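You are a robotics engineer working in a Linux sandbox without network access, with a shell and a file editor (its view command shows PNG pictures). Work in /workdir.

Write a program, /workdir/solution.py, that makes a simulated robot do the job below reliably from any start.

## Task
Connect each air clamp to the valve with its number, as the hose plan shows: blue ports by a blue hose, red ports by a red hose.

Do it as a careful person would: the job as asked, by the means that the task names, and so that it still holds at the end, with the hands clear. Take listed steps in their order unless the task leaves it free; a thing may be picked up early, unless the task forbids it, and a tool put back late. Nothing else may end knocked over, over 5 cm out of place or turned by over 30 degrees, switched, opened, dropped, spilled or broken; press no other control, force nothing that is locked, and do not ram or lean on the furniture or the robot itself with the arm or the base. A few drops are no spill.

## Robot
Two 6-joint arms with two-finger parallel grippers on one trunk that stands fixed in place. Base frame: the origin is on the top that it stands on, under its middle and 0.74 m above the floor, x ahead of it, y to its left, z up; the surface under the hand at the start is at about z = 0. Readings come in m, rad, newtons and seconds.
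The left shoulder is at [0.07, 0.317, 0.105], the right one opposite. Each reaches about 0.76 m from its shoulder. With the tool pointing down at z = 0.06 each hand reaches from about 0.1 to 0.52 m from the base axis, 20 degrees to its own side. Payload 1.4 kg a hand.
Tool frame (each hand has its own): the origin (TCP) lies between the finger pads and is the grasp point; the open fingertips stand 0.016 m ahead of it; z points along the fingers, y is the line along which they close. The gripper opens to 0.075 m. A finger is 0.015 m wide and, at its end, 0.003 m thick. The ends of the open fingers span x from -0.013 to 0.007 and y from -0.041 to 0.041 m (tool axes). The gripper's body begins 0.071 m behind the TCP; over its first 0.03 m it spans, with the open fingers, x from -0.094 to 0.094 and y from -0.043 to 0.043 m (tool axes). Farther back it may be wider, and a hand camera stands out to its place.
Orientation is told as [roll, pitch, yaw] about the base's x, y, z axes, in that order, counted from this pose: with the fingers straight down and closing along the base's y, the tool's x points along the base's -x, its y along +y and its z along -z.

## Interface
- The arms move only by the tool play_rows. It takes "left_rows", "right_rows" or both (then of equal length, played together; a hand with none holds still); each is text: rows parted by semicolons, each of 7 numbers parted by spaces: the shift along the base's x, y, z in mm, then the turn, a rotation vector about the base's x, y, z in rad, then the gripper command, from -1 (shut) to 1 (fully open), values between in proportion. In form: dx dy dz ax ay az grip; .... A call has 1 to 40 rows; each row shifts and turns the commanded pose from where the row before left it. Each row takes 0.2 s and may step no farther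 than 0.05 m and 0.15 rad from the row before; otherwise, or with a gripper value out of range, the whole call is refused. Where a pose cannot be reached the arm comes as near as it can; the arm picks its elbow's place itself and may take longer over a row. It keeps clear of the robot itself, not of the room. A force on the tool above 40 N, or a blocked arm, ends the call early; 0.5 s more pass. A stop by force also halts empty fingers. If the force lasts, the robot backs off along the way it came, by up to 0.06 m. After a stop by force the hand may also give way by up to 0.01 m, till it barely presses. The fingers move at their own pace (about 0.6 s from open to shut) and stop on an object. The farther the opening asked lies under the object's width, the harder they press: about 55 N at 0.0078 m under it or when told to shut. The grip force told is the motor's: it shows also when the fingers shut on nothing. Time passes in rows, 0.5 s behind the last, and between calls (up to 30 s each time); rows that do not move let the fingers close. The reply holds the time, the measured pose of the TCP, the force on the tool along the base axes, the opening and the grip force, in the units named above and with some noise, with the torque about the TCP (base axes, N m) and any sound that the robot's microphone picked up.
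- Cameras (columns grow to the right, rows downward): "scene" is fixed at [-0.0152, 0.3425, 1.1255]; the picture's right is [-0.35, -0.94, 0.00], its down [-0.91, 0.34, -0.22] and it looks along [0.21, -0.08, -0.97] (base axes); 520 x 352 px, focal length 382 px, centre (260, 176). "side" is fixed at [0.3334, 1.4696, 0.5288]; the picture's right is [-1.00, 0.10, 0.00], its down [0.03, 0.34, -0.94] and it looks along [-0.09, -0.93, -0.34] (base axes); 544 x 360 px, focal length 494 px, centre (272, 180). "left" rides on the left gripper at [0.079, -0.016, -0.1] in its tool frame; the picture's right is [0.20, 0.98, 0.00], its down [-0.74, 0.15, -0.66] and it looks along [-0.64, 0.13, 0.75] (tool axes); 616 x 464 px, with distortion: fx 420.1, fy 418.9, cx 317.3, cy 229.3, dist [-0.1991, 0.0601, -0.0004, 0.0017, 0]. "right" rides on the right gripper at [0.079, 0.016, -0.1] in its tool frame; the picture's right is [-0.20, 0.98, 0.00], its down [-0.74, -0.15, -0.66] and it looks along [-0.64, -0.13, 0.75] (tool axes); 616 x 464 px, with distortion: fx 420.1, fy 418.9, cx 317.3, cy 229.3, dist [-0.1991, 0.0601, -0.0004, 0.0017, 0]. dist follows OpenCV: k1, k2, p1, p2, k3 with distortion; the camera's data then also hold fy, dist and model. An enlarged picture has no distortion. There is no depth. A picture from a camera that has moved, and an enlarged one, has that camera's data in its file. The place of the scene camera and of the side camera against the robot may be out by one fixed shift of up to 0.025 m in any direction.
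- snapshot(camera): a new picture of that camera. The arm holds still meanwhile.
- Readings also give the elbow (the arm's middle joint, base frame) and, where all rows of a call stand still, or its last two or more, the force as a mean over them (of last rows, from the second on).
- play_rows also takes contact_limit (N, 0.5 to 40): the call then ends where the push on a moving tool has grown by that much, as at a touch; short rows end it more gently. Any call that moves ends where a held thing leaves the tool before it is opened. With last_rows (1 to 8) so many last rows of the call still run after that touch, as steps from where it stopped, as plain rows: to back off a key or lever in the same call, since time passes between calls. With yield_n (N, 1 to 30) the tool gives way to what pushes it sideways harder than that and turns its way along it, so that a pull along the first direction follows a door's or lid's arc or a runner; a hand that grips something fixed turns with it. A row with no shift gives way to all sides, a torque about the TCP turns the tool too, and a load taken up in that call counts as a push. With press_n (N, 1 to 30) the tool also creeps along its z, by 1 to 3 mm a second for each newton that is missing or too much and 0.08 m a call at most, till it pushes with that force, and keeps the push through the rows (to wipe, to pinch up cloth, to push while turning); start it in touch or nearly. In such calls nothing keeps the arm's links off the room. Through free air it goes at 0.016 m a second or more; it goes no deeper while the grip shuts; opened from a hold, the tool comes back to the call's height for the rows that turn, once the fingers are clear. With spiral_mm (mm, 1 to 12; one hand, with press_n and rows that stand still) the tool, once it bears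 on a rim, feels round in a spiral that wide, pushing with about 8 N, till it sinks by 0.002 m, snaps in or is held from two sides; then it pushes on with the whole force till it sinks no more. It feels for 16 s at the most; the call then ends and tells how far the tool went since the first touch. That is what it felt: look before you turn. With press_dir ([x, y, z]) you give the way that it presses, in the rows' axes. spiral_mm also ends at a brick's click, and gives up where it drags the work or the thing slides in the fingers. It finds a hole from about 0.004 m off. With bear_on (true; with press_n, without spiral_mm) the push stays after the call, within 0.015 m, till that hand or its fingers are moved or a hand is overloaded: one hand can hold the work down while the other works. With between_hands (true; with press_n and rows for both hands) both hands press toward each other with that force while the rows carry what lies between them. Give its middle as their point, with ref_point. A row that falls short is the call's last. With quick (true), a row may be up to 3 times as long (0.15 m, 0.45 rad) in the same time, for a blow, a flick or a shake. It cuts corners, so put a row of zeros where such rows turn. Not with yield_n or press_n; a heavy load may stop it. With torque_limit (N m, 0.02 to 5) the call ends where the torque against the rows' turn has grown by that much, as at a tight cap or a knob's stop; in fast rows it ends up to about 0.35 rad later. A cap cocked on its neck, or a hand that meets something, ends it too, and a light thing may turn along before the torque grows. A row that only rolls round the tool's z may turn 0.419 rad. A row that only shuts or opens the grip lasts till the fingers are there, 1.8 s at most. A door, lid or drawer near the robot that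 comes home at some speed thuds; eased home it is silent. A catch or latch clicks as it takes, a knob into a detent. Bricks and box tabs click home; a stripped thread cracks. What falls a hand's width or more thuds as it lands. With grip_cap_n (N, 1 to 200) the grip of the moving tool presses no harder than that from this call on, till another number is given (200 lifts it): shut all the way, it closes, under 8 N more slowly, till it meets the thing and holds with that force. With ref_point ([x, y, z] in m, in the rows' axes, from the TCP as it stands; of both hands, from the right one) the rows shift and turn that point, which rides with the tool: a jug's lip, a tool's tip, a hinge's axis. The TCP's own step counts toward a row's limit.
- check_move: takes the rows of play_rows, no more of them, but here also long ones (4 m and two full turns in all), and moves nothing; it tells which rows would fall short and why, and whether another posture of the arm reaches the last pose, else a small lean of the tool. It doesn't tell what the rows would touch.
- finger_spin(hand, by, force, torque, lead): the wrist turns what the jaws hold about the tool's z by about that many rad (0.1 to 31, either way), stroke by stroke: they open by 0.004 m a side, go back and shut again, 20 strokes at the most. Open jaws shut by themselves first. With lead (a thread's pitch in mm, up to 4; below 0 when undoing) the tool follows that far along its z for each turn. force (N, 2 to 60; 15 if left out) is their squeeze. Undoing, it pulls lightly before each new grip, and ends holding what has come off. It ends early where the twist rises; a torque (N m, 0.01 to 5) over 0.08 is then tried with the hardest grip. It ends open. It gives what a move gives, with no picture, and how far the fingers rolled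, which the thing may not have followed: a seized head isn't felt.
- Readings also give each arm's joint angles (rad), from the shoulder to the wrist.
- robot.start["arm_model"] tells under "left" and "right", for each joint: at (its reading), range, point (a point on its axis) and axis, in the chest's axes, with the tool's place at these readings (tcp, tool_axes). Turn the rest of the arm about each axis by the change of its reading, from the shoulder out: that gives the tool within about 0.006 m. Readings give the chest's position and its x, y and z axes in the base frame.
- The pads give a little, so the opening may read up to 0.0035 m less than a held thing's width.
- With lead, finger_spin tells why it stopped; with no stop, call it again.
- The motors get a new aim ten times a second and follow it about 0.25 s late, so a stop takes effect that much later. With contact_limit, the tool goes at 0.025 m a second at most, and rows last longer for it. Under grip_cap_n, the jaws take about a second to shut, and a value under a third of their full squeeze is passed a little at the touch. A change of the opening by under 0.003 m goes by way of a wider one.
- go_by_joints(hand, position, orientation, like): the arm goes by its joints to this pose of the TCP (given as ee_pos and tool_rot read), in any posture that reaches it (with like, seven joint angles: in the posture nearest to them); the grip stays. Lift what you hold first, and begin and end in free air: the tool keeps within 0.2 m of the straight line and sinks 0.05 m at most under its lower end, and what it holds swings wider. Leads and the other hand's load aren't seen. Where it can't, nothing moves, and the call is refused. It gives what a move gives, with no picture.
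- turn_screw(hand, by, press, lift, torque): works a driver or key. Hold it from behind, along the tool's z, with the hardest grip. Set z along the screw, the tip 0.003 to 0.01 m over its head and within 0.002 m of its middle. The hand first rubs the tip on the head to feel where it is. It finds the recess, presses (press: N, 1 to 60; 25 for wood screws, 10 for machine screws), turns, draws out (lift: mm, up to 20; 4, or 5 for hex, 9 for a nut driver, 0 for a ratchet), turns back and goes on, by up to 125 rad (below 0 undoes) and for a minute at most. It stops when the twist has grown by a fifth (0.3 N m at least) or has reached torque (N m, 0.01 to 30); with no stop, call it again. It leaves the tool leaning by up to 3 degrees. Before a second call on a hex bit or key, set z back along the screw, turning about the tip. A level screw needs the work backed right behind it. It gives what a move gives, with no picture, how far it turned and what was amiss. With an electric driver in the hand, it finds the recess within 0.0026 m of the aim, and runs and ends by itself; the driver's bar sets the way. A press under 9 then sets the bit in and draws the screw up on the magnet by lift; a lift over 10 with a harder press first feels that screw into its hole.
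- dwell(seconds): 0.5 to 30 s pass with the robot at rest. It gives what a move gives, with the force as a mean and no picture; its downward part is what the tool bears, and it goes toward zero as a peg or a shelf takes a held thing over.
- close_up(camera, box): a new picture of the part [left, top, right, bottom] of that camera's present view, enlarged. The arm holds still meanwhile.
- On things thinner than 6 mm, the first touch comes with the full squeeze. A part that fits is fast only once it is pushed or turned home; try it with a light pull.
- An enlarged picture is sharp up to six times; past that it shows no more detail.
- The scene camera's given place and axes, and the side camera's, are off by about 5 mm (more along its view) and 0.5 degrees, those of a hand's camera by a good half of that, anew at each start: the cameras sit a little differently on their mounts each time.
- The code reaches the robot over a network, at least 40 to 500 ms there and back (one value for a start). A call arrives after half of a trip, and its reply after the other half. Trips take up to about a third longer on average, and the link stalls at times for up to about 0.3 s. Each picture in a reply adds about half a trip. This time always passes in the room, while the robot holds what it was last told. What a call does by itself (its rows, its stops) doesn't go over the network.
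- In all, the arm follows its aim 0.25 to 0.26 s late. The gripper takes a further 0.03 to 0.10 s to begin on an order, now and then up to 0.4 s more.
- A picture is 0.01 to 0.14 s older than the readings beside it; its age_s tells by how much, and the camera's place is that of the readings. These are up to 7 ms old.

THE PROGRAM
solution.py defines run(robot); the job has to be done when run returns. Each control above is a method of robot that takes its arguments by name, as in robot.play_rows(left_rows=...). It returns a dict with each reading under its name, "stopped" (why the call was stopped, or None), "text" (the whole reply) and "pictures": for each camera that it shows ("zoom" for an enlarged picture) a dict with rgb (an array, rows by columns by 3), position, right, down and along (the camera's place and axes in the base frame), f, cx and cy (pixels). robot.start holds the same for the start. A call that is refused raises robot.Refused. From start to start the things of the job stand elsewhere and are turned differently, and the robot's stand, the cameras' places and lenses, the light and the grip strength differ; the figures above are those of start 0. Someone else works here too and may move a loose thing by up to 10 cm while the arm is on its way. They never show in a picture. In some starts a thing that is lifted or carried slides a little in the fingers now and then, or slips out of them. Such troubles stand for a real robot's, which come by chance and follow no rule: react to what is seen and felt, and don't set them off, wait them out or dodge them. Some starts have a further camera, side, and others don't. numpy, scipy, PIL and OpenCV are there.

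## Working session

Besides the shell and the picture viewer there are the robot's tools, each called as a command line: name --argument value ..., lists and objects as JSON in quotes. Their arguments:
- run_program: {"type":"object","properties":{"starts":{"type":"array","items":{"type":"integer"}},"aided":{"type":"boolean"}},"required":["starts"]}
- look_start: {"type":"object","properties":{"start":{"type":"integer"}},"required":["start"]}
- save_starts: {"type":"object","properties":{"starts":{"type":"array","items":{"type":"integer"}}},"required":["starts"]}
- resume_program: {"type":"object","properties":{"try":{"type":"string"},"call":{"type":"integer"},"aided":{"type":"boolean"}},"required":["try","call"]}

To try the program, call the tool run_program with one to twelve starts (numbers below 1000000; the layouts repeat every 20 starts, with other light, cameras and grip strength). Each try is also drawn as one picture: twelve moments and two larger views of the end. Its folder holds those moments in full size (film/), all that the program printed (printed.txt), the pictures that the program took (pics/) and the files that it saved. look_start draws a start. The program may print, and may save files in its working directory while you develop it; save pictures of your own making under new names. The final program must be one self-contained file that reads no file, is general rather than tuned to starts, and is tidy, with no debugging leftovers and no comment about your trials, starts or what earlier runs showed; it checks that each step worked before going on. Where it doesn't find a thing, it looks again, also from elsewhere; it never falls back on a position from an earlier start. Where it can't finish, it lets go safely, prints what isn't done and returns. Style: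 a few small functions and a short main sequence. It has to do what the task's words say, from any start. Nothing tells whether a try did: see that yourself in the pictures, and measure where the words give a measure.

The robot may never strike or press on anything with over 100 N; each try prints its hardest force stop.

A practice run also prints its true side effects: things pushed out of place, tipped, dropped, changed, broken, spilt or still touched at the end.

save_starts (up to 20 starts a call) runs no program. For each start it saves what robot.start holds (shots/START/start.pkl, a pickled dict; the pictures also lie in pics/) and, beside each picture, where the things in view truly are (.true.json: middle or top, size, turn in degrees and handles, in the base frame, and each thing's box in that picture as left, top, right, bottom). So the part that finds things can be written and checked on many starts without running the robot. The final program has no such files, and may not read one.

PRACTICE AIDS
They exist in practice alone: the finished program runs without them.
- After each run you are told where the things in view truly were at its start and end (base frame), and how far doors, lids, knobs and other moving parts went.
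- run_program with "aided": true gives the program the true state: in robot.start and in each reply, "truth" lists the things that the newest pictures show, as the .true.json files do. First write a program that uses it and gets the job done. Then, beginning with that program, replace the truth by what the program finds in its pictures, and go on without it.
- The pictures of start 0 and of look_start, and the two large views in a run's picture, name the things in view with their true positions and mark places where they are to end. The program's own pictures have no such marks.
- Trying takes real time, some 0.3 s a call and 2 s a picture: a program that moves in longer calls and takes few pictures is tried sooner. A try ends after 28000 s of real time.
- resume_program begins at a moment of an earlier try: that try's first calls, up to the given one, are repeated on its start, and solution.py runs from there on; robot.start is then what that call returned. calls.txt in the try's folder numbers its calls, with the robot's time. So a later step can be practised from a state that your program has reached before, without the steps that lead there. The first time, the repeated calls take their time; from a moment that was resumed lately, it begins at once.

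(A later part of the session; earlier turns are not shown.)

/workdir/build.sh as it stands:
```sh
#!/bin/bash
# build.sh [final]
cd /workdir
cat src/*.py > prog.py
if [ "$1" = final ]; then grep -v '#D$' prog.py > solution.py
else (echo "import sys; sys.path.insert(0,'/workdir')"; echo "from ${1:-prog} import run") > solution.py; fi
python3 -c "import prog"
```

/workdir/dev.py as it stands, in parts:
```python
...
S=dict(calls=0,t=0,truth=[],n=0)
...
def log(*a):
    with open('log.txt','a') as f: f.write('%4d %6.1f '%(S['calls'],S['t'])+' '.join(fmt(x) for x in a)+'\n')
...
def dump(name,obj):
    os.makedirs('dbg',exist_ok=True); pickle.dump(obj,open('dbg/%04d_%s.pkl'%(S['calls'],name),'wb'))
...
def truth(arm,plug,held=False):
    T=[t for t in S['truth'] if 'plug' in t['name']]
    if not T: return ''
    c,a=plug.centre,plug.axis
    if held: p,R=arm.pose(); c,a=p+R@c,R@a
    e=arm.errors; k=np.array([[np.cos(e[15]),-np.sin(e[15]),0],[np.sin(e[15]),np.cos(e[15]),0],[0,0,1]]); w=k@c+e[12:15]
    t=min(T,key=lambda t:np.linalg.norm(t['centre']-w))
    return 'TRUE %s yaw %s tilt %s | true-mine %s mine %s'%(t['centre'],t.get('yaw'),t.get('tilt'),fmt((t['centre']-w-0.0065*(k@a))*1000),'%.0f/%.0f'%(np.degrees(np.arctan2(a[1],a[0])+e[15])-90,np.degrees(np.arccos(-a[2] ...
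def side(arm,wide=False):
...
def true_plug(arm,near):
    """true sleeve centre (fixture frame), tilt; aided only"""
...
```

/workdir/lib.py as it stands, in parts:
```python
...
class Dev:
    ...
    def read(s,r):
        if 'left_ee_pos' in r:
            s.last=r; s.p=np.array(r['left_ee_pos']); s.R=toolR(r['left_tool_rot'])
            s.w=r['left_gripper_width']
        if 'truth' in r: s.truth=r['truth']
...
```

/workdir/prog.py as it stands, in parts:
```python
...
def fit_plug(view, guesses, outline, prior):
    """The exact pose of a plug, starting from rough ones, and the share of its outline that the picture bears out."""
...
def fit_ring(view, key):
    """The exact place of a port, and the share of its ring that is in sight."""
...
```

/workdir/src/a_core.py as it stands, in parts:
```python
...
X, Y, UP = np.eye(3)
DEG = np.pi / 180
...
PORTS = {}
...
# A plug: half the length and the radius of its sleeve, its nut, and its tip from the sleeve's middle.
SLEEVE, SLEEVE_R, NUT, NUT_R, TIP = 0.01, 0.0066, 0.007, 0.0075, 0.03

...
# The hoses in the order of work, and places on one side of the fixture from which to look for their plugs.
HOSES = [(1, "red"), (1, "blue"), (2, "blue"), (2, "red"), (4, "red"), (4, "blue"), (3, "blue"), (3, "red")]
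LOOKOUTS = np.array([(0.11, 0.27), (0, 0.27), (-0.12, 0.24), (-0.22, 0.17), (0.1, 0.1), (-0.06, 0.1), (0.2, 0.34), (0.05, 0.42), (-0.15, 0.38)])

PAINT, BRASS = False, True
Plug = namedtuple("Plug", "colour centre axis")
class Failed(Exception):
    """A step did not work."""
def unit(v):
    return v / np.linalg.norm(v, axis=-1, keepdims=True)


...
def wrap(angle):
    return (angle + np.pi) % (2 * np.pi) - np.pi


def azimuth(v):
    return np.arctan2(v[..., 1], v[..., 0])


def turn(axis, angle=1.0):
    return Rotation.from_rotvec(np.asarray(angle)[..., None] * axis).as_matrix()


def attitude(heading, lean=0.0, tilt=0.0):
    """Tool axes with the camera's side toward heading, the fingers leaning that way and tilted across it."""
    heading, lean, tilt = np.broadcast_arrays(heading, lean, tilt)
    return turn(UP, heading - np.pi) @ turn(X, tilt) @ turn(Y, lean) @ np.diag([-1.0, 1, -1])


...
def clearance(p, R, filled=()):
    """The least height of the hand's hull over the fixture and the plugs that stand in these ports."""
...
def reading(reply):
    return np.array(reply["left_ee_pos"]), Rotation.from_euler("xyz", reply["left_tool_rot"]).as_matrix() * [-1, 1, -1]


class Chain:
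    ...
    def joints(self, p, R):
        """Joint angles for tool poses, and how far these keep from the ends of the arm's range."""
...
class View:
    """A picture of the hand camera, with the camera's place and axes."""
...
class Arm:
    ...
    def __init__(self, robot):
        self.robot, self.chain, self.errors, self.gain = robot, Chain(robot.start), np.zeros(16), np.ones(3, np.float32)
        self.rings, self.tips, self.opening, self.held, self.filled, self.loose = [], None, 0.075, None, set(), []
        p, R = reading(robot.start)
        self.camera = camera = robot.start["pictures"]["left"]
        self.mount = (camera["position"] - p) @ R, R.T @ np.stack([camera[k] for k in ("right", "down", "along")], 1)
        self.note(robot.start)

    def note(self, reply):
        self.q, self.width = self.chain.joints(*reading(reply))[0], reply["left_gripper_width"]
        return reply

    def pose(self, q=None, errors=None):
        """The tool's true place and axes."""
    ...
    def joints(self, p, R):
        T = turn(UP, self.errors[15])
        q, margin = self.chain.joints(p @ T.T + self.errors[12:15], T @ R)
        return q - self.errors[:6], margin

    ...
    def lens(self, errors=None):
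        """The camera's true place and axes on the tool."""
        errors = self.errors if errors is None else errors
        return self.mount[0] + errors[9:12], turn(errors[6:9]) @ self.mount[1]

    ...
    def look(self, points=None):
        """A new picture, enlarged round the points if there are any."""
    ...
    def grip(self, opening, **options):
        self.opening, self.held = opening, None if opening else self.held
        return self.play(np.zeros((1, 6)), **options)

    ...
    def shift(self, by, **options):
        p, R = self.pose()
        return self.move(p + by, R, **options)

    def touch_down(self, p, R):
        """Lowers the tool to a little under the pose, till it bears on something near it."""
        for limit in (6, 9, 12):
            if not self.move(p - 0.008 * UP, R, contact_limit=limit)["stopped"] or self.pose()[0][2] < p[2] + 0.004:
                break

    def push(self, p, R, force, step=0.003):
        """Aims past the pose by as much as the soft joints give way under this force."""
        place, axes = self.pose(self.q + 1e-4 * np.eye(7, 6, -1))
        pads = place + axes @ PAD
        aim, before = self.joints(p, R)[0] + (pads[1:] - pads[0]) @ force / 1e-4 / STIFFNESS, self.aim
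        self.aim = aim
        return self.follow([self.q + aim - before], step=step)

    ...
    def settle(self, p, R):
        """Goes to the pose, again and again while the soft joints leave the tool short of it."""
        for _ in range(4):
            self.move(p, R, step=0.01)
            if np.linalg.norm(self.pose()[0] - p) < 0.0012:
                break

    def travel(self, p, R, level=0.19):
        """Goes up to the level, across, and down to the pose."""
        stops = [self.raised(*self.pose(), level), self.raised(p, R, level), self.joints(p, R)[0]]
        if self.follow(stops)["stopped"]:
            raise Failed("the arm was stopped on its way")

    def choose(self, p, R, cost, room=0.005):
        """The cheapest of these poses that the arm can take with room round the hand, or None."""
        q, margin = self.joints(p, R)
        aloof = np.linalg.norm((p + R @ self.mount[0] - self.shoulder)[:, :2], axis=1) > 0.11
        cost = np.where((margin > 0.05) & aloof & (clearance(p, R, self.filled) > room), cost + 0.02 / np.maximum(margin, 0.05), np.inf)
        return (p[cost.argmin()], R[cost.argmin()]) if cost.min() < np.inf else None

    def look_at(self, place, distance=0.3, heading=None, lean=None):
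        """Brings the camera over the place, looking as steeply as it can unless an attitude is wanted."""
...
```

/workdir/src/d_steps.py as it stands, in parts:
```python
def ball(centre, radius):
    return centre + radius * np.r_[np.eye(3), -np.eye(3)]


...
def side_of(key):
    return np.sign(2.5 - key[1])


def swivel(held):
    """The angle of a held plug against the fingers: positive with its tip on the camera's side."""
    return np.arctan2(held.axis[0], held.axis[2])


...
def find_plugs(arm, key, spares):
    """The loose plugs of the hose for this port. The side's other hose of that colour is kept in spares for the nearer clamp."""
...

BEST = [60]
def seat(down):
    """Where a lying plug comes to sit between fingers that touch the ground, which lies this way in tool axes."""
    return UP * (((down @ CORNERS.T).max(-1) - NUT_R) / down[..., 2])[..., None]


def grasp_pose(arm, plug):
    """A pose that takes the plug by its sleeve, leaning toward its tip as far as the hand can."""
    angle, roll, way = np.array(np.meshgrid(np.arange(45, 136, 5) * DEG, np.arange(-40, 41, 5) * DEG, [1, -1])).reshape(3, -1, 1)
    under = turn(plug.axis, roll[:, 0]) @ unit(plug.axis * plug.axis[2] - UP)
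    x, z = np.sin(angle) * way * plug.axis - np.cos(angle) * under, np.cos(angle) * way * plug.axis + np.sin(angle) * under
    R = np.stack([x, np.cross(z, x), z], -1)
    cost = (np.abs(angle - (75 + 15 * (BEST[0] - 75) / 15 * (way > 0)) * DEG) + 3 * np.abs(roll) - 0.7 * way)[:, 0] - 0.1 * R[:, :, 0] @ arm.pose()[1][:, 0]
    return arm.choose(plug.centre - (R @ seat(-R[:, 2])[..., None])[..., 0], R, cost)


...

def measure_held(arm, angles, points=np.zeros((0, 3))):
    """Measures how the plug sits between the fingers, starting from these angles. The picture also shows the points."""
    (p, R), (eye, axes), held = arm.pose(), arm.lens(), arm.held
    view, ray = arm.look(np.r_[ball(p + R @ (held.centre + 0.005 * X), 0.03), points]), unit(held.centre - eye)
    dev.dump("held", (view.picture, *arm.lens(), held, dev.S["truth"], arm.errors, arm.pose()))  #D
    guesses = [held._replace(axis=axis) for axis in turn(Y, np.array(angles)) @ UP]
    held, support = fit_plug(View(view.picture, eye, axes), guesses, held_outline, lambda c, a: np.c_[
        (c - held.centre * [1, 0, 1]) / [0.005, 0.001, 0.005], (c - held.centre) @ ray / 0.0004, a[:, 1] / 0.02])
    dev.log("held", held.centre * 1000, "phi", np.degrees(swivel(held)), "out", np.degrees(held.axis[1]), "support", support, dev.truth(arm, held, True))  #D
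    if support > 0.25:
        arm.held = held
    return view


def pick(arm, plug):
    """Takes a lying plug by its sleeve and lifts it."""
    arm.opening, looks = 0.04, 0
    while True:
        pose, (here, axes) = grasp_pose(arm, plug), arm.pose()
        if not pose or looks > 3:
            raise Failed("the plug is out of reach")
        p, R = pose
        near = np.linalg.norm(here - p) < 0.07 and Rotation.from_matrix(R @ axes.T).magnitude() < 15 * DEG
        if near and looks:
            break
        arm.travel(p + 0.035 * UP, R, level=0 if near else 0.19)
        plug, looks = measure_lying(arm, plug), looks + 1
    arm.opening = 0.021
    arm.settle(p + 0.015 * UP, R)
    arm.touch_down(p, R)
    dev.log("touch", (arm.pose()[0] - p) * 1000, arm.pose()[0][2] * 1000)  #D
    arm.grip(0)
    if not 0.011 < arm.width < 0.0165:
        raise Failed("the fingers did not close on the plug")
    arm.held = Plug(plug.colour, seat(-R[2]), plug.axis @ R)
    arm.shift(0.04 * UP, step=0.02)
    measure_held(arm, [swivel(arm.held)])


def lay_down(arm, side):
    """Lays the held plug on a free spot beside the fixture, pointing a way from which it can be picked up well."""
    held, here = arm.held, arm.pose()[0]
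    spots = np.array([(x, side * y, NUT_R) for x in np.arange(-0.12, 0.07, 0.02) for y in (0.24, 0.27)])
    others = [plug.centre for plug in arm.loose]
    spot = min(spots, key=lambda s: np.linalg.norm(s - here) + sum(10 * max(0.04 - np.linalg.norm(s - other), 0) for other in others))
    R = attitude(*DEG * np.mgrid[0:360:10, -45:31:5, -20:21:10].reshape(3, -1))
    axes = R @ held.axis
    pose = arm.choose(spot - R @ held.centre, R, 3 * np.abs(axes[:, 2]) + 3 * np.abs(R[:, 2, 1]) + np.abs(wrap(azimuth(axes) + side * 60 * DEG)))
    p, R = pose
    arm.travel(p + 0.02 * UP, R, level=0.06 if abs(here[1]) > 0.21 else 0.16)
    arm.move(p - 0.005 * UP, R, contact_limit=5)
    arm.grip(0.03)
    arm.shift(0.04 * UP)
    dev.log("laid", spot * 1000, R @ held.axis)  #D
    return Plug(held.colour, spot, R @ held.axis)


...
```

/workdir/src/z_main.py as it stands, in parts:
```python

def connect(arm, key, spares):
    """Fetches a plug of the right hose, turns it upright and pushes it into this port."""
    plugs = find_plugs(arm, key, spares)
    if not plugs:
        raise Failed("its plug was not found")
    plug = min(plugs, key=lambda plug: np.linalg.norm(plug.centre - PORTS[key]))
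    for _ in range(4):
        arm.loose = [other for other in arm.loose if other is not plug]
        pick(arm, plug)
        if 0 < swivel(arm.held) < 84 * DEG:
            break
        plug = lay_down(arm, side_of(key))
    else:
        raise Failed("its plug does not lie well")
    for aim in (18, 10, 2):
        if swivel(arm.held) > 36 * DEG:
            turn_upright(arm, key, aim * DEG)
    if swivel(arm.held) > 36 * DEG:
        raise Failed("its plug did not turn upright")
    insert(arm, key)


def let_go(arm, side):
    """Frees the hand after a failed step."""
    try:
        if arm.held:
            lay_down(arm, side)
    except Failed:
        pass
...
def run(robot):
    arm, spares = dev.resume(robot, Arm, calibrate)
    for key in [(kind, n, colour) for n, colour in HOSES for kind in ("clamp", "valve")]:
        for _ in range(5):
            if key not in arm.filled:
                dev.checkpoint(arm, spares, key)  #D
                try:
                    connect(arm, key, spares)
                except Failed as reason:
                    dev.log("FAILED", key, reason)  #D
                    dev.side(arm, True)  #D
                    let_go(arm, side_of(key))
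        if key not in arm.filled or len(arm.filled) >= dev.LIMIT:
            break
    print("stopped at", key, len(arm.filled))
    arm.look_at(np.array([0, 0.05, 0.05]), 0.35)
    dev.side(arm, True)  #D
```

```bash
cd /workdir && for s in 0 15; do echo == $s; grep TRY runs/027_start$s/log.txt | cut -c17-190 | sed 's/  */ /g'; done
```

```text
== 0
('clamp', 1, 'blue') (60, 40, 5, 'spiral') h180 b-40 ring [-1.15 2.64 -0.06] 0.89 phi vis 72 geo 70 c [ 0.5 0. 12.1]
 hole-port [0. 0. 0.]
 air pad -13.6 -0.2 30.3 b-40 | c -7.9 3.0 31.4 tip 7.1 5.5 t30 w14.2 F 0 0 0 
 spiral pad -13.1 -3.1 21.2 b-47 | c -9.0 4.0 24.4 tip 6.4 -1.3 t31 w14.2 F -8 4 1 
 swing17 F3 pad -1.8 -5.0 3.1 b-38 | c -18.2 2.0 8.8 tip 11.8 8.8 t90 w12.8 F -2 6 14 
 tight pad -0.6 -5.3 -0.4 b-39 | c -18.2 1.0 10.0 tip 11.8 9.0 t88 w12.1 F 6 8 25 
 press10 pad -9.5 -2.9 6.4 b-42 | c -23.2 3.0 10.1 tip 6.8 8.6 t87 w12.1 F 5 2 11 
RESULT (60, 40, 5, 'spiral') False
('clamp', 1, 'blue') (60, 55, 5, 'own') h180 b-55 ring [-0.92 3.1 0.3 ] 0.84 phi vis 62 geo 60 c [-1.4 -0. 13. ]
 hole-port [4.54 5.43 0.44]
 air pad -1.9 -0.5 35.1 b-55 | c -2.5 -1.0 35.5 tip -0.4 5.6 t4 w14.0 F 0 0 0 
 land pad -0.9 -0.1 27.2 b-55 | c -1.5 0.0 28.5 tip 0.6 -1.4 t4 w14.0 F 1 1 1 
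 axial pad 0.2 0.3 24.3 b-55 | c -0.5 0.0 26.5 tip 1.6 -3.4 t4 w14.0 F -3 -0 2 
 tight pad 0.1 0.7 22.7 b-55 | c -0.3 0.0 24.5 tip 1.2 -5.5 t3 w14.0 F -0 0 4 
 press10 pad 0.7 1.2 18.6 b-55 | c -0.3 0.0 21.5 tip 1.2 -8.5 t3 w14.0 F 1 -0 11 
 press15 pad 3.2 1.2 9.3 b-54 | c -0.3 0.0 17.5 tip 1.2 -12.5 t3 w14.0 F 7 0 19 SNAP
RESULT (60, 55, 5, 'own') True
('clamp', 1, 'red') (80, 45, 5, 'spiral') h180 b-45 ring [-0.95 1.86 0.09] 0.90 phi vis 83 geo 80 c [ 0.08 -0.17 9.67]
 hole-port [0. 0. 0.]
 air pad -15.9 0.3 30.2 b-45 | c -12.4 5.2 30.9 tip 5.3 6.7 t36 w13.9 F 0 0 0 
 spiral pad -15.6 -1.9 19.0 b-49 | c -12.7 4.2 22.6 tip 6.6 -0.3 t40 w13.9 F -5 2 5 
 swing18 F3 pad -10.4 -1.6 6.3 b-45 | c -15.6 4.2 17.8 tip 7.7 -1.1 t51 w14.8 F -3 2 13 
 tight pad -10.6 -1.1 3.2 b-45 | c -15.5 4.2 17.8 tip 7.5 -1.4 t50 w13.6 F 2 1 17 
 press10 pad -8.3 1.1 -1.1 b-44 | c -15.6 3.2 17.8 tip 7.7 -1.1 t51 w13.6 F 14 5 37 
 press15 pad -14.3 0.2 7.5 b-46 | c -15.5 3.2 17.8 tip 7.5 -1.4 t50 w13.6 F 12 2 17 
RESULT (80, 45, 5, 'spiral') False
== 15
('clamp', 1, 'blue') (60, 40, 5, 'own') h180 b-40 ring [-1.38 1.21 -0.25] 0.92 phi vis 64 geo 65 c [-1.7 0.3 11.9]
 hole-port [ 3.55 -3.1 2.44]
 air pad -14.4 -0.4 33.0 b-40 | c -15.7 0.9 33.9 tip -3.5 6.5 t24 w14.0 F 0 0 0 
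 land pad -10.9 -0.9 25.8 b-40 | c -12.7 0.9 26.9 tip -0.5 -0.5 t24 w14.0 F -1 -0 0 
 axial pad -9.3 -0.8 24.3 b-40 | c -11.6 -0.1 26.9 tip 0.6 -0.5 t24 w14.0 F -3 -1 5 
 swing14 F3 pad -9.7 -1.3 23.2 b-40 | c -12.3 -0.1 26.1 tip -1.6 -1.9 t21 w14.9 F -4 -1 5 
 swing6 F5 pad 5.1 -2.0 16.3 b-39 | c -0.5 0.0 22.5 tip 1.6 -7.4 t4 w14.9 F -2 -1 7 
 tight pad 4.7 -1.0 17.1 b-40 | c -0.7 0.0 22.5 tip 2.5 -7.4 t6 w14.1 F 1 2 3 
 press10 pad 5.4 -1.3 15.9 b-40 | c -0.7 0.0 22.5 tip 2.5 -7.4 t6 w14.1 F 2 0 10 
 press15 pad 7.6 0.1 11.4 b-40 | c -0.7 0.0 21.5 tip 2.5 -8.4 t6 w14.1 F 1 1 16 
 press20 pad 9.7 1.1 2.9 b-39 | c -0.7 0.0 17.5 tip 2.5 -12.4 t6 w14.1 F 5 0 25 SNAP
RESULT (60, 40, 5, 'own') True
('clamp', 1, 'red') (60, 55, 5, 'spiral') h180 b-55 ring [-1.79 1.51 -0.04] 0.85 phi vis 64 geo 65 c [ 0. 0.2 13.7]
 hole-port [0. 0. 0.]
 air pad -6.1 -0.1 36.2 b-55 | c -2.5 -3.9 39.6 tip 2.2 10.0 t9 w14.0 F 0 0 0 
 spiral pad -0.9 1.1 16.5 b-62 | c 1.3 -2.8 19.7 tip 2.3 -10.3 t2 w13.7 F 5 0 5 SNAP
 swing3 F3 pad 0.5 -0.7 11.8 b-54 | c 1.4 -2.8 19.7 tip 1.9 -10.3 t1 w14.4 F -0 0 5 
 tight pad 0.6 -1.1 7.6 b-54 | c 1.4 -2.8 19.7 tip 1.9 -10.3 t1 w12.6 F 1 1 5 
 press10 pad 1.9 0.1 2.9 b-54 | c 1.4 -2.8 19.7 tip 1.9 -10.3 t1 w12.8 F 6 1 16 
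 press15 pad -0.9 1.1 7.1 b-56 | c 0.3 -2.8 19.7 tip 1.3 -10.3 t2 w12.3 F 14 1 14 
RESULT (60, 55, 5, 'spiral') False
('clamp', 1, 'red') (80, 45, 5, 'own') h180 b-45 ring [-1.71 3.06 -0.02] 0.30 phi vis 83 geo 80 c [ 0.4 -0.2 10.1]
 hole-port [0. 0. 0.]
 air pad -19.6 0.1 30.7 b-45 | c -20.5 -3.5 32.5 tip -3.3 7.9 t35 w13.9 F 0 0 0 
 land pad -17.2 1.0 24.7 b-45 | c -18.5 -1.5 27.5 tip -1.3 2.9 t35 w13.9 F 2 1 6 
 axial pad -16.9 0.8 23.0 b-45 | c -19.5 -2.5 27.5 tip -2.3 2.9 t35 w13.9 F 0 0 9 
 swing20 F3 pad 0.9 6.2 8.1 b-41 | c 0.4 4.7 18.1 tip 27.1 4.5 t63 w16.6 F 1 0 -0 
 swing3 F1 pad 2.2 6.9 7.2 b-45 | c 3.7 5.7 22.6 tip 29.1 6.7 t58 w16.2 F 1 -0 10 
 tight pad 1.7 9.3 7.2 b-45 | c 3.7 5.7 22.6 tip 29.1 6.7 t58 w12.5 F 2 1 8 
 press10 pad 2.5 9.6 3.9 b-44 | c 3.7 5.7 22.6 tip 29.1 6.7 t58 w12.5 F 4 1 17 
 press15 pad -0.8 8.8 7.3 b-46 | c 1.7 4.7 22.6 tip 27.1 6.7 t58 w12.5 F 9 2 14 
RESULT (80, 45, 5, 'own') False
FAILED the arm was stopped on its way
```

```bash
cd /workdir; grep -A9 "RESULT (60, 55, 5, 'spiral')" runs/027_start15/log.txt | cut -c1-260; echo; tail -8 runs/027_start15/log.txt | cut -c1-260; grep -i "snap" runs/027_start15/log.txt | grep -v TRY | cut -c100-500
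```

```text
  88  149.7 TRY RESULT (60, 55, 5, 'spiral') False
  90  151.7    . 2 p [ -5.  160.8  90.7] h180 b-54 F [0.2, -0.3, -1.0] w12.3 g60   heard: pop | stops so far: 1, the hardest at 48 N
  91  157.2    . 23 p [ 18.8 242.5  44.9] h300 b25 F [1.1, -0.1, 0.8] w12.3 g60   stops so far: 1, the hardest at 48 N
  92  159.3    . 1 p [ 17.9 243.5  24.4] h300 b26 F [-0.2, -0.1, 1.9] w12.3 g60 {'contact_limit': 5} stopped in row 1 (left hand): the force on the tool changed by as much as was asked; the commanded pose now lies on the row's line, as far along as the tool go
  93  160.4    . 1 p [ 18.6 243.5  24.8] h300 b25 F [-0.6, -0.4, 1.3] w30.4 g0   stops so far: 1, the hardest at 48 N
  94  161.6    . 2 p [ 18.4 245.8  62.2] h301 b25 F [-1.2, 0.1, 0.2] w30.4 g0   stops so far: 1, the hardest at 48 N
  94  161.6 laid [ 20.  240.    7.5] [ 0.5  -0.87  0.  ]
  95  164.3    . 9 p [-39.  246.8 215.7] h330 b28 F [0.4, 2.0, 0.0] w60.3 g0   stops so far: 1, the hardest at 48 N
  96  164.3 survey b(49,212,8)95 b(-120,291,8)-103 b(-159,303,8)-104 r(23,253,8)-49 r(105,262,8)-10 r(-9,279,8)-88
  97  167.5    . 5 p [ 66.9 258.  216.7] h315 b29 F [-2.2, -2.0, -1.2] w60.3 g0   stops so far: 1, the hardest at 48 N

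 130  212.1 TRY   press10     pad   2.5  9.6  3.9 b-44 | c   3.7  5.7 22.6 tip 29.1  6.7 t58 w12.5 F 4 1 17 
 130  212.1 TRY   press15     pad  -0.8  8.8  7.3 b-46 | c   1.7  4.7 22.6 tip 27.1  6.7 t58 w12.5 F 9 2 14 
 130  212.1 TRY RESULT (80, 45, 5, 'own') False
 132  214.1    . 2 p [ -2.  147.9  88.8] h180 b-44 F [-0.9, 0.4, -1.3] w12.4 g60   stops so far: 2, the hardest at 48 N
 133  217.5    . 22 p [-24.1 187.1 157. ] h242 b-10 F [-0.2, 1.0, -0.1] w12.5 g60  stopped in row 13 (left hand): the force on the tool passed its limit at 42 N (the readings are from after the stop); the commanded pose is now the measured one stops so far: 3,
 133  217.5 TRY FAILED the arm was stopped on its way
 134  218.6    . 1 p [-23.6 187.4 157.4] h242 b-11 F [-0.7, -0.8, -1.3] w30.4 g0   stops so far: 3, the hardest at 48 N
 135  219.8    . 2 p [-24.1 187.7 197.2] h242 b-11 F [0.1, 0.1, -1.5] w30.4 g0   stops so far: 3, the hardest at 48 N

iral_mm': 5, 'press_dir': [0, 0, -1]} stopped in row 2 (left hand): it sank and bears again, or is held from two sides; the commanded pose is now the measured one the left tool went since the first touch: [-0.0057, -0.0008, -0.0093] | heard: snap | stopped in row 2 (left hand): it sank and bears again, or is held from two sides; the commanded pose is now the measured one
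```

View /workdir/runs/027_start15/film.png

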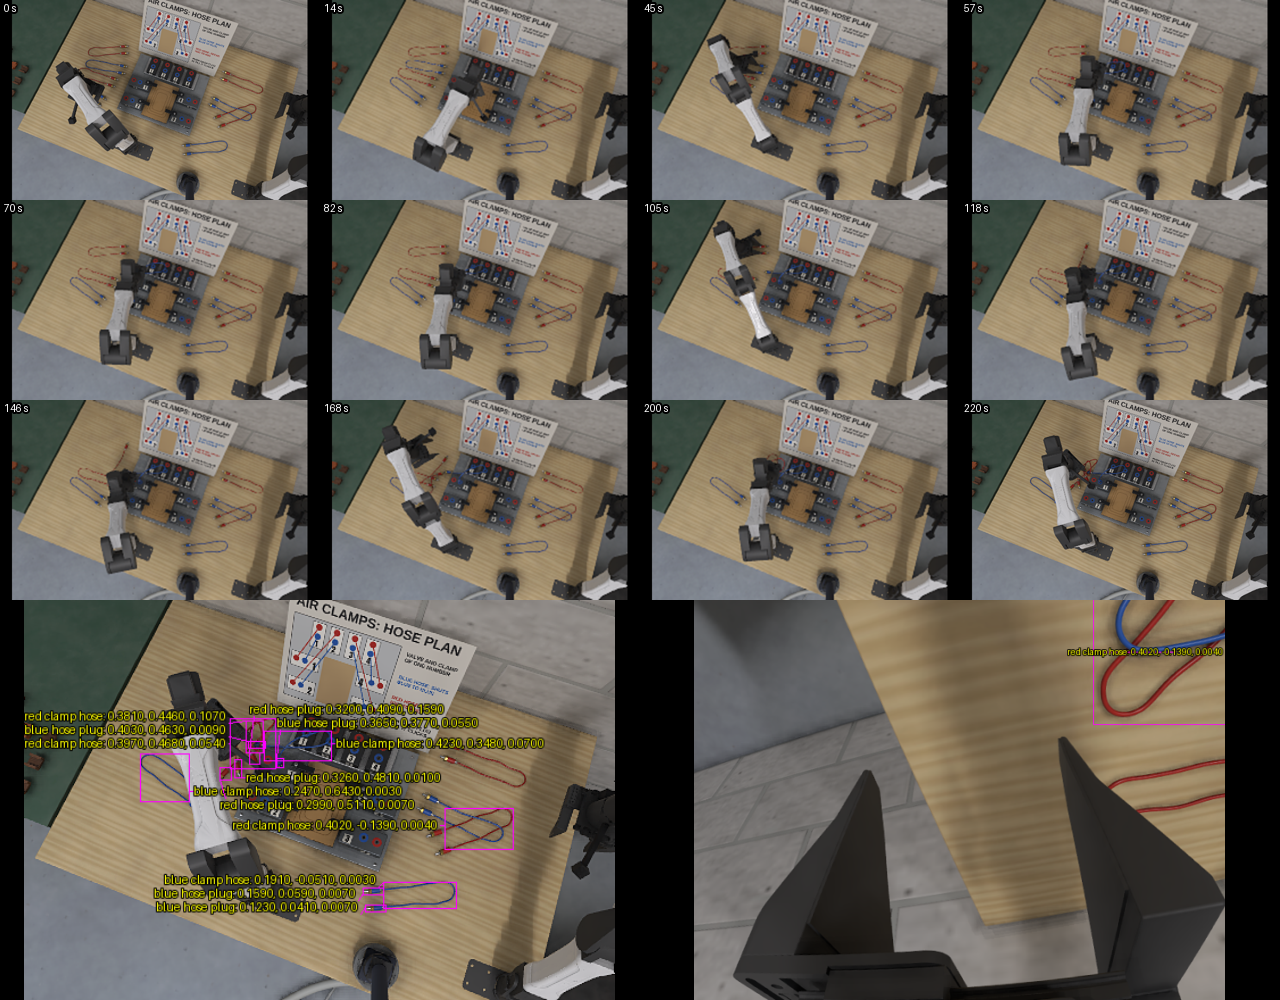

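```bash
cd /workdir && python3 - <<'EOF'
s=open('src/d_steps.py').read()
s=s.replace("BEST = [60]\n","")
s=s.replace("(75 + 15 * (BEST[0] - 75) / 15 * (way > 0)) * DEG","(70 - 10 * way) * DEG")
a=s.index('def measure_held'); b=s.index('def pick(')
s=s[:a]+'''def measure_held(arm, points=np.zeros((0, 3))):
    """Measures how the plug sits between the fingers. The picture also shows the points."""
    (p, R), (eye, axes), held = arm.pose(), arm.lens(), arm.held
    view, ray = arm.look(np.r_[ball(p + R @ (held.centre + 0.005 * X), 0.03), points]), unit(held.centre - eye)
    dev.dump("held", (view.picture, *arm.lens(), held, dev.S["truth"], arm.errors, arm.pose()))  #D
    guesses = [held._replace(axis=turn(Y, change * DEG) @ held.axis) for change in (0, -20, 20)]
    seen, support = fit_plug(View(view.picture, eye, axes), guesses, held_outline, lambda c, a: np.c_[
        (c - held.centre * [1, 0, 1]) / [0.005, 0.001, 0.005], (c - held.centre) @ ray / 0.0004, a[:, 1] / 0.02])
    dev.log("held", seen.centre * 1000, "phi %.0f was %.0f" % (np.degrees(swivel(seen)), np.degrees(swivel(held))), "support", support, dev.truth(arm, seen, True))  #D
    if support > 0.25:
        arm.held = seen._replace(axis=held.axis if abs(swivel(seen) - swivel(held)) < 5 * DEG else seen.axis)
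    return view


'''+s[b:]
s=s.replace("    measure_held(arm, [swivel(arm.held)])\n\n\ndef lay_down","    measure_held(arm)\n\n\ndef lay_down")
a=s.index('def lay_down')
s=s[:a]+'''def lay_down(arm, key):
    """Lays the held plug on a free spot beside the fixture, pointing a way from which it can be picked up well."""
    held, (here, axes), side = arm.held, arm.pose(), side_of(key)
    x, y, way = np.mgrid[-0.2:0.09:0.04, 0.22:0.35:0.04, 0:2 * np.pi:15 * DEG].reshape(3, -1)
    spots, ways = np.c_[x, side * y, np.full(len(x), NUT_R)], turn(UP, way) @ X
    cost = 8 * np.linalg.norm(spots - here, axis=1) + np.abs(wrap(way - azimuth(axes @ held.axis)))
    for change in (-20, 0, 20):
        R = attitude(way + change * DEG, 25 * DEG)
        p = spots - R @ seat(-R[0, 2])
        cost += 1.5 * ((arm.joints(p, R)[1] < 0.05) | (clearance(p, R, arm.filled) < 0.005))
    for other in arm.loose:
        cost += sum(40 * np.maximum(0.04 - np.linalg.norm(spots - back * ways - other.centre, axis=1), 0) for back in (0, 0.04, 0.08))
    if key[0] == "valve":
        away = spots - PORTS["clamp", key[1], key[2]]
        cost += 50 * np.maximum(np.linalg.norm(away, axis=1) - 0.26, 0) + 0.5 * np.abs(wrap(way - azimuth(away)))
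    phi = swivel(held)
    leans = np.clip(np.sign(phi) * np.pi / 2 - phi, -45 * DEG, 30 * DEG) + np.array([[0], [-15 * DEG], [-30 * DEG]])
    R = attitude(way + np.pi * (phi < 0), leans).reshape(-1, 3, 3)
    pose = arm.choose(np.tile(spots, (3, 1)) - R @ held.centre, R, (cost + [[0], [0.5], [1]]).ravel())
    if not pose:
        raise Failed("there is no room to lay the plug down")
    p, R = pose
    arm.travel(p + 0.02 * UP, R, level=0.07 if abs(here[1]) > 0.21 else 0.18)
    arm.touch_down(p, R)
    arm.grip(0.03)
    arm.shift(0.04 * UP)
    dev.log("laid", (p + R @ held.centre) * 1000, np.degrees(azimuth(R @ held.axis)))  #D
    return Plug(held.colour, p + R @ held.centre, R @ held.axis)


def port_attitude(arm, key, shunned):
    """The hand's attitude at a port: leaning so that the held plug stands as upright as there is room for."""
    held = arm.held
    headings, leans = DEG * np.mgrid[0:360:5, 20:61:2.5].reshape(2, -1)
    R, tilts = attitude(headings, -leans), swivel(held) - leans
    p = PORTS[key] + (TIP - DEPTH) * UP - R @ held.centre
    wish = np.pi + side_of(key) * WISH[key[:2]] * DEG
    cost = 4 * np.abs(tilts - 5 * DEG) + 100 * (tilts > 27 * DEG) + 0.7 * np.abs(wrap(headings - wish))
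    cost += sum(2 * np.exp(-(wrap(headings - heading) / 0.4) ** 2) for heading in shunned)
    pose = arm.choose(p, R, np.where(arm.joints(p + 0.03 * UP - 0.05 * R[:, :, 2], R)[1] > 0, cost, np.inf), 0.008)
    if not pose or (pose[1] @ held.axis)[2] > -np.cos(28 * DEG):
        raise Failed("the port is out of reach with the plug held like this")
    return pose[1]


def straighten(arm, R, lean):
    """With the plug's tip in the port and the grip eased, moves the hand along lean till the plug stands upright."""
    ahead, force = unit(lean), 3
    goal = arm.pose()[0] + 0.038 * lean - 0.001 * ahead
    arm.push(arm.pose()[0], R, -4 * UP)
    arm.grip(0, grip_cap_n=8)
    for _ in range(10):
        before = arm.pose()[0]
        step = min((goal - before) @ ahead, 0.004)
        if step < 0.001 or before[2] < goal[2] - 0.012:
            break
        arm.push(before + step * ahead, R, force * ahead - 4 * UP)
        force = min(force + np.clip(500 * (step - (arm.pose()[0] - before) @ ahead), -2, 2), 10)
    arm.push(arm.pose()[0], R, -4 * UP)
    arm.grip(0, grip_cap_n=200)


def press_in(arm, port, R):
    """Sets the plug's tip into the port, stands the plug upright and pushes it home. Tells whether it clicked."""
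    held = arm.held
    axis = R @ held.axis
    p, lean = port - R @ held.centre - TIP * axis, axis * [1, 1, 0]

    def depth():
        return port[2] + TIP - (arm.pose()[0] + R @ held.centre)[2]
    arm.settle(p - 0.006 * axis, R)
    arm.aim, arm.heard = arm.q, arm.heard - {"snap"}
    arm.push(p + 0.002 * axis, R, 0 * axis)
    arm.push(arm.pose()[0], R, 6 * axis)
    dev.log("caught", (arm.pose()[0] - p) * 1000, "depth", depth() * 1000, "tilt", np.degrees(np.linalg.norm(lean)))  #D
    if np.linalg.norm(lean) > 0.13:
        straighten(arm, R, lean)
    place = arm.pose()[0]
    for force in (10, 17, 23, 28):
        place[2] = arm.pose()[0][2]
        stopped = arm.push(place, R, -force * UP, step=0.005)["stopped"]
        dev.log("press", force, "depth", depth() * 1000, arm.heard, dev.true_plug(arm, port))  #D
        if stopped or "snap" in arm.heard or depth() < 0.0075:
            break
    if not stopped:
        place[2] = max(arm.pose()[0][2], (port + (TIP - DEPTH) * UP - R @ held.centre)[2])
        arm.push(place, R, np.zeros(3), step=0.02)
    return "snap" in arm.heard


def insert(arm, key):
    """Brings the held plug to its port, pushes it in till it clicks, and lets go."""
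    shunned, R = [], None
    for attempt, ahead in enumerate((0.001, 0.001, -0.002, 0.004, -0.004, 0.001)):
        before, R = R, port_attitude(arm, key, shunned)
        p = PORTS[key] + 0.014 * UP - R @ (arm.held.centre + TIP * arm.held.axis)
        if before is None or abs(wrap(azimuth(R[:, 0]) - azimuth(before[:, 0]))) > 0.3:
            arm.travel(p - 0.04 * R[:, 2], R, level=LEVEL[key[0]])
        arm.settle(p, R)
        port, sight = fit_ring(measure_held(arm, ball(PORTS[key], 0.02)), key)
        dev.log("ring", key, "h%.0f b%.0f" % (np.degrees(azimuth(R[:, 0])), np.degrees(np.arcsin(R[2, 0]))), (port - PORTS[key]) * 1000, sight)  #D
        if sight < 0.4 and len(shunned) < 2:
            shunned.append(azimuth(R[:, 0]))
        elif press_in(arm, (port if sight > 0.25 else PORTS[key]) + ahead * unit(R[:, 0] * [1, 1, 0]), R):
            arm.filled.add(key)
            arm.grip(0.026)
            arm.shift(-0.06 * R[:, 2], step=0.02)
            return
        else:
            dev.log("MISSED")  #D
            arm.shift(0.02 * UP, step=0.01)
            measure_held(arm)
    raise Failed("the plug did not click in")
'''
open('src/d_steps.py','w').write(s)

s=open('src/a_core.py').read()
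s=s.replace("SLEEVE, SLEEVE_R, NUT, NUT_R, TIP = 0.01, 0.0066, 0.007, 0.0075, 0.03","SLEEVE, SLEEVE_R, NUT, NUT_R, TIP, DEPTH = 0.01, 0.0066, 0.007, 0.0075, 0.03, 0.0125")
s=s.replace('''PAINT, BRASS''','''WISH = {("clamp", 1): 55, ("clamp", 2): 30, ("valve", 1): 45, ("valve", 2): 10}
WISH.update({(kind, 5 - n): wish for (kind, n), wish in WISH.items()})
LEVEL = {"clamp": 0.15, "valve": 0.2}
PAINT, BRASS''',1)
s=s.replace('''        p, R = reading(robot.start)
''','''        self.heard = set()
        p, R = reading(robot.start)
''')
s=s.replace('''reply["left_gripper_width"]
        return reply''','''reply["left_gripper_width"]
        self.heard |= {sound for sound in ("snap", "pop") for line in reply["text"].split("\\n") if "heard" in line and sound in line}
        return reply''')
s=s.replace('''HOSES = [(1, "red"), (1, "blue"), (2, "blue"), (2, "red"), (4, "red"), (4, "blue"), (3, "blue"), (3, "red")]''','''HOSES = [(n, colour) for n in (1, 2, 4, 3) for colour in ("red", "blue")]''')
open('src/a_core.py','w').write(s)

s=open('src/z_main.py').read()
a=s.index('def connect'); b=s.index('def run')
s=s[:a]+'''def connect(arm, key, spares):
    """Fetches a plug of the right hose and pushes it into this port."""
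    arm.grip(0.075)
    plugs = find_plugs(arm, key, spares)
    if not plugs:
        raise Failed("its plug was not found")
    plug = min(plugs, key=lambda plug: np.linalg.norm(plug.centre - PORTS[key]))
    for _ in range(4):
        arm.loose = [other for other in arm.loose if other is not plug]
        pick(arm, plug)
        if 0 < swivel(arm.held) < 73 * DEG:
            return insert(arm, key)
        plug = lay_down(arm, key)
    raise Failed("its plug does not lie well")


def let_go(arm, key):
    """Frees the hand after a failed step."""
    try:
        if arm.held:
            lay_down(arm, key)
    except Failed:
        pass
    arm.grip(0.03)
    arm.shift(0.04 * UP)


'''+s[b:]
s=s.replace("let_go(arm, side_of(key))","let_go(arm, key)")
s=s.replace('''        if key not in arm.filled or len''','''        arm.look_at(np.array([0.1, 0.1, 0.05]), 0.35) if key[0] == "valve" else 0  #D
        dev.side(arm, True)  #D
        if key not in arm.filled or len''')
s=s.replace("for _ in range(5):","for _ in range(3):")
open('src/z_main.py','w').write(s)
EOF
./build.sh; cat lg.sh limit.txt
```

```text
#!/bin/bash
# lg.sh run : non-move log lines
grep -v '^ *[0-9]* *[0-9.]*    \. ' /workdir/runs/$1/log.txt | grep -v ' errors ' | cut -c1-${2:-200}
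8
```

run_program --starts '[0,2,15]' --aided true

```text
start 0: the program crashed; ended at 334 s after 223 calls; force stops 0; side effects: air plug reda is still touched; air hose blue is still touched; picture: runs/028_start0/film.png
truly, at the start (base frame, m): blue clamp hose middle [0.164, 0.512, 0.003]; blue hose plug middle [0.128, 0.403, 0.007], turned 172.0 degrees; blue hose plug middle [0.168, 0.398, 0.007], turned 172.0 degrees; red clamp hose middle [0.336, 0.607, 0.003]; red hose plug middle [0.293, 0.501, 0.007], turned 165.0 degrees; red hose plug middle [0.333, 0.493, 0.007], turned 169.0 degrees; blue clamp hose middle [0.402, 0.596, 0.003]; blue hose plug middle [0.386, 0.484, 0.007], turned 178.0 degrees; blue hose plug middle [0.424, 0.482, 0.007], turned -177.0 degrees; red clamp hose middle [0.52, 0.646, 0.003]; red hose plug middle [0.472, 0.542, 0.007], turned 165.0 degrees; red hose plug middle [0.511, 0.532, 0.007], turned 165.0 degrees; blue clamp hose middle [0.209, -0.124, 0.003]; blue hose plug middle [0.162, -0.021, 0.007], turned 16.0 degrees; blue hose plug middle [0.2, -0.008, 0.007], turned 15.0 degrees; red clamp hose middle [0.294, -0.137, 0.003]
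truly, at the end (base frame, m): blue clamp hose middle [0.164, 0.512, 0.003]; blue hose plug middle [0.128, 0.403, 0.007], turned 172.0 degrees; blue hose plug middle [0.168, 0.398, 0.007], turned 172.0 degrees; red clamp hose middle [0.458, 0.424, 0.09]; red hose plug middle [0.499, 0.346, 0.056], turned 15.0 degrees; red hose plug middle [0.365, 0.41, 0.055], turned 91.0 degrees; blue clamp hose middle [0.428, 0.427, 0.122]; blue hose plug middle [0.365, 0.377, 0.057], turned 87.0 degrees; blue hose plug middle [0.466, 0.347, 0.055], turned 102.0 degrees; red clamp hose middle [0.52, 0.645, 0.014]; red hose plug middle [0.474, 0.542, 0.049], turned 166.0 degrees; red hose plug middle [0.511, 0.532, 0.007], turned 165.0 degrees; blue clamp hose middle [0.209, -0.124, 0.003]; blue hose plug middle [0.162, -0.021, 0.007], turned 16.0 degrees; blue hose plug middle [0.2, -0.008, 0.007], turned 15.0 degrees; red clamp hose middle [0.294, -0.137, 0.003]
Traceback (most recent call last):
  File "/workdir/prog.py", line 820, in run
    connect(arm, key, spares)
    ~~~~~~~^^^^^^^^^^^^^^^^^^
  File "/workdir/prog.py", line 798, in connect
    plug = lay_down(arm, key)
  File "/workdir/prog.py", line 688, in lay_down
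    R = attitude(way + np.pi * (phi < 0), leans).reshape(-1, 3, 3)
        ~~~~~~~~^^^^^^^^^^^^^^^^^^^^^^^^^^^^^^^^
  File "/workdir/prog.py", line 81, in attitude
    return turn(UP, heading - np.pi) @ turn(X, tilt) @ turn(Y, lean) @ np.diag([-1.0, 1, -1])
           ~~~~^^^^^^^^^^^^^^^^^^^^^
  File "/workdir/prog.py", line 75, in turn
    return Rotation.from_rotvec(np.asarray(angle)[..., None] * axis).as_matrix()
           ~~~~~~~~~~~~~~~~~~~~^^^^^^^^^^^^^^^^^^^^^^^^^^^^^^^^^^^^^
  File "scipy/spatial/transform/_rotation.pyx", line 1280, in scipy.spatial.transform._rotation.Rotation.from_rotvec
ValueError: Expected `rot_vec` to have shape (3,) or (N, 3), got (3, 768, 3)

start 2: the program ran to its end; ended at 367 s after 264 calls; force stops 0; side effects: none; picture: runs/028_start2/film.png
truly, at the start (base frame, m): blue clamp hose middle [0.127, 0.608, 0.003]; blue hose plug middle [0.154, 0.497, 0.007], turned -156.0 degrees; blue hose plug middle [0.191, 0.513, 0.007], turned -156.0 degrees; red clamp hose middle [0.264, 0.616, 0.003]; red hose plug middle [0.3, 0.507, 0.007], turned -151.0 degrees; red hose plug middle [0.336, 0.527, 0.007], turned -151.0 degrees; blue clamp hose middle [0.41, 0.63, 0.003]; blue hose plug middle [0.389, 0.517, 0.007], turned 179.0 degrees; blue hose plug middle [0.429, 0.517, 0.007], turned 179.0 degrees; red clamp hose middle [0.497, 0.646, 0.003]; red hose plug middle [0.499, 0.531, 0.007], turned -169.0 degrees; red hose plug middle [0.538, 0.539, 0.007], turned -169.0 degrees; blue clamp hose middle [0.084, -0.015, 0.003]; blue hose plug middle [0.129, 0.09, 0.007], turned -34.0 degrees; blue hose plug middle [0.163, 0.068, 0.007], turned -34.0 degrees; red clamp hose middle [0.245, -0.1, 0.003]
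truly, at the end (base frame, m): blue clamp hose middle [0.127, 0.608, 0.003]; blue hose plug middle [0.154, 0.497, 0.007], turned -156.0 degrees; blue hose plug middle [0.191, 0.513, 0.007], turned -156.0 degrees; red clamp hose middle [0.41, 0.338, 0.074]; red hose plug middle [0.365, 0.41, 0.057], turned 91.0 degrees; red hose plug middle [0.499, 0.346, 0.055], turned 138.0 degrees; blue clamp hose middle [0.349, 0.462, 0.048]; blue hose plug middle [0.365, 0.377, 0.057], turned 72.0 degrees; blue hose plug middle [0.469, 0.452, 0.007], turned -112.0 degrees; red clamp hose middle [0.497, 0.646, 0.003]; red hose plug middle [0.499, 0.531, 0.007], turned -169.0 degrees; red hose plug middle [0.538, 0.539, 0.007], turned -169.0 degrees; blue clamp hose middle [0.084, -0.015, 0.003]; blue hose plug middle [0.129, 0.09, 0.007], turned -34.0 degrees; blue hose plug middle [0.163, 0.068, 0.007], turned -34.0 degrees; red clamp hose middle [0.245, -0.1, 0.003]
stopped at ('valve', 1, 'blue') 3

start 15: the program crashed; ended at 248 s after 155 calls; force stops 0; side effects: air plug blueb is still touched; picture: runs/028_start15/film.png
truly, at the start (base frame, m): blue clamp hose middle [0.247, 0.643, 0.003]; blue hose plug middle [0.196, 0.541, 0.007], turned 164.0 degrees; blue hose plug middle [0.235, 0.529, 0.007], turned 164.0 degrees; red clamp hose middle [0.324, 0.629, 0.003]; red hose plug middle [0.307, 0.516, 0.007], turned -179.0 degrees; red hose plug middle [0.347, 0.517, 0.007], turned -179.0 degrees; blue clamp hose middle [0.39, 0.609, 0.003]; blue hose plug middle [0.388, 0.494, 0.007], turned -171.0 degrees; blue hose plug middle [0.427, 0.501, 0.007], turned -171.0 degrees; red clamp hose middle [0.469, 0.634, 0.003]; red hose plug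 middle [0.497, 0.523, 0.007], turned -156.0 degrees; red hose plug middle [0.533, 0.539, 0.007], turned -156.0 degrees; blue clamp hose middle [0.191, -0.051, 0.003]; blue hose plug middle [0.123, 0.041, 0.007], turned 26.0 degrees; blue hose plug middle [0.159, 0.059, 0.007], turned 26.0 degrees; red clamp hose middle [0.402, -0.139, 0.004]
truly, at the end (base frame, m): blue clamp hose middle [0.247, 0.643, 0.003]; blue hose plug middle [0.196, 0.541, 0.007], turned 164.0 degrees; blue hose plug middle [0.235, 0.529, 0.007], turned 164.0 degrees; red clamp hose middle [0.438, 0.381, 0.152]; red hose plug middle [0.499, 0.346, 0.055], turned 16.0 degrees; red hose plug middle [0.365, 0.408, 0.062], turned 92.0 degrees; blue clamp hose middle [0.334, 0.451, 0.052]; blue hose plug middle [0.365, 0.378, 0.055], turned 101.0 degrees; blue hose plug middle [0.46, 0.469, 0.045], turned -93.0 degrees; red clamp hose middle [0.469, 0.634, 0.003]; red hose plug middle [0.497, 0.523, 0.007], turned -156.0 degrees; red hose plug middle [0.533, 0.539, 0.007], turned -156.0 degrees; blue clamp hose middle [0.191, -0.051, 0.003]; blue hose plug middle [0.123, 0.041, 0.007], turned 26.0 degrees; blue hose plug middle [0.159, 0.059, 0.007], turned 26.0 degrees; red clamp hose middle [0.402, -0.139, 0.004]
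Traceback (most recent call last):
  File "/workdir/prog.py", line 820, in run
    connect(arm, key, spares)
    ~~~~~~~^^^^^^^^^^^^^^^^^^
  File "/workdir/prog.py", line 798, in connect
    plug = lay_down(arm, key)
  File "/workdir/prog.py", line 688, in lay_down
    R = attitude(way + np.pi * (phi < 0), leans).reshape(-1, 3, 3)
        ~~~~~~~~^^^^^^^^^^^^^^^^^^^^^^^^^^^^^^^^
  File "/workdir/prog.py", line 81, in attitude
    return turn(UP, heading - np.pi) @ turn(X, tilt) @ turn(Y, lean) @ np.diag([-1.0, 1, -1])
           ~~~~^^^^^^^^^^^^^^^^^^^^^
  File "/workdir/prog.py", line 75, in turn
    return Rotation.from_rotvec(np.asarray(angle)[..., None] * axis).as_matrix()
           ~~~~~~~~~~~~~~~~~~~~^^^^^^^^^^^^^^^^^^^^^^^^^^^^^^^^^^^^^
  File "scipy/spatial/transform/_rotation.pyx", line 1280, in scipy.spatial.transform._rotation.Rotation.from_rotvec
ValueError: Expected `rot_vec` to have shape (3,) or (N, 3), got (3, 768, 3)
```

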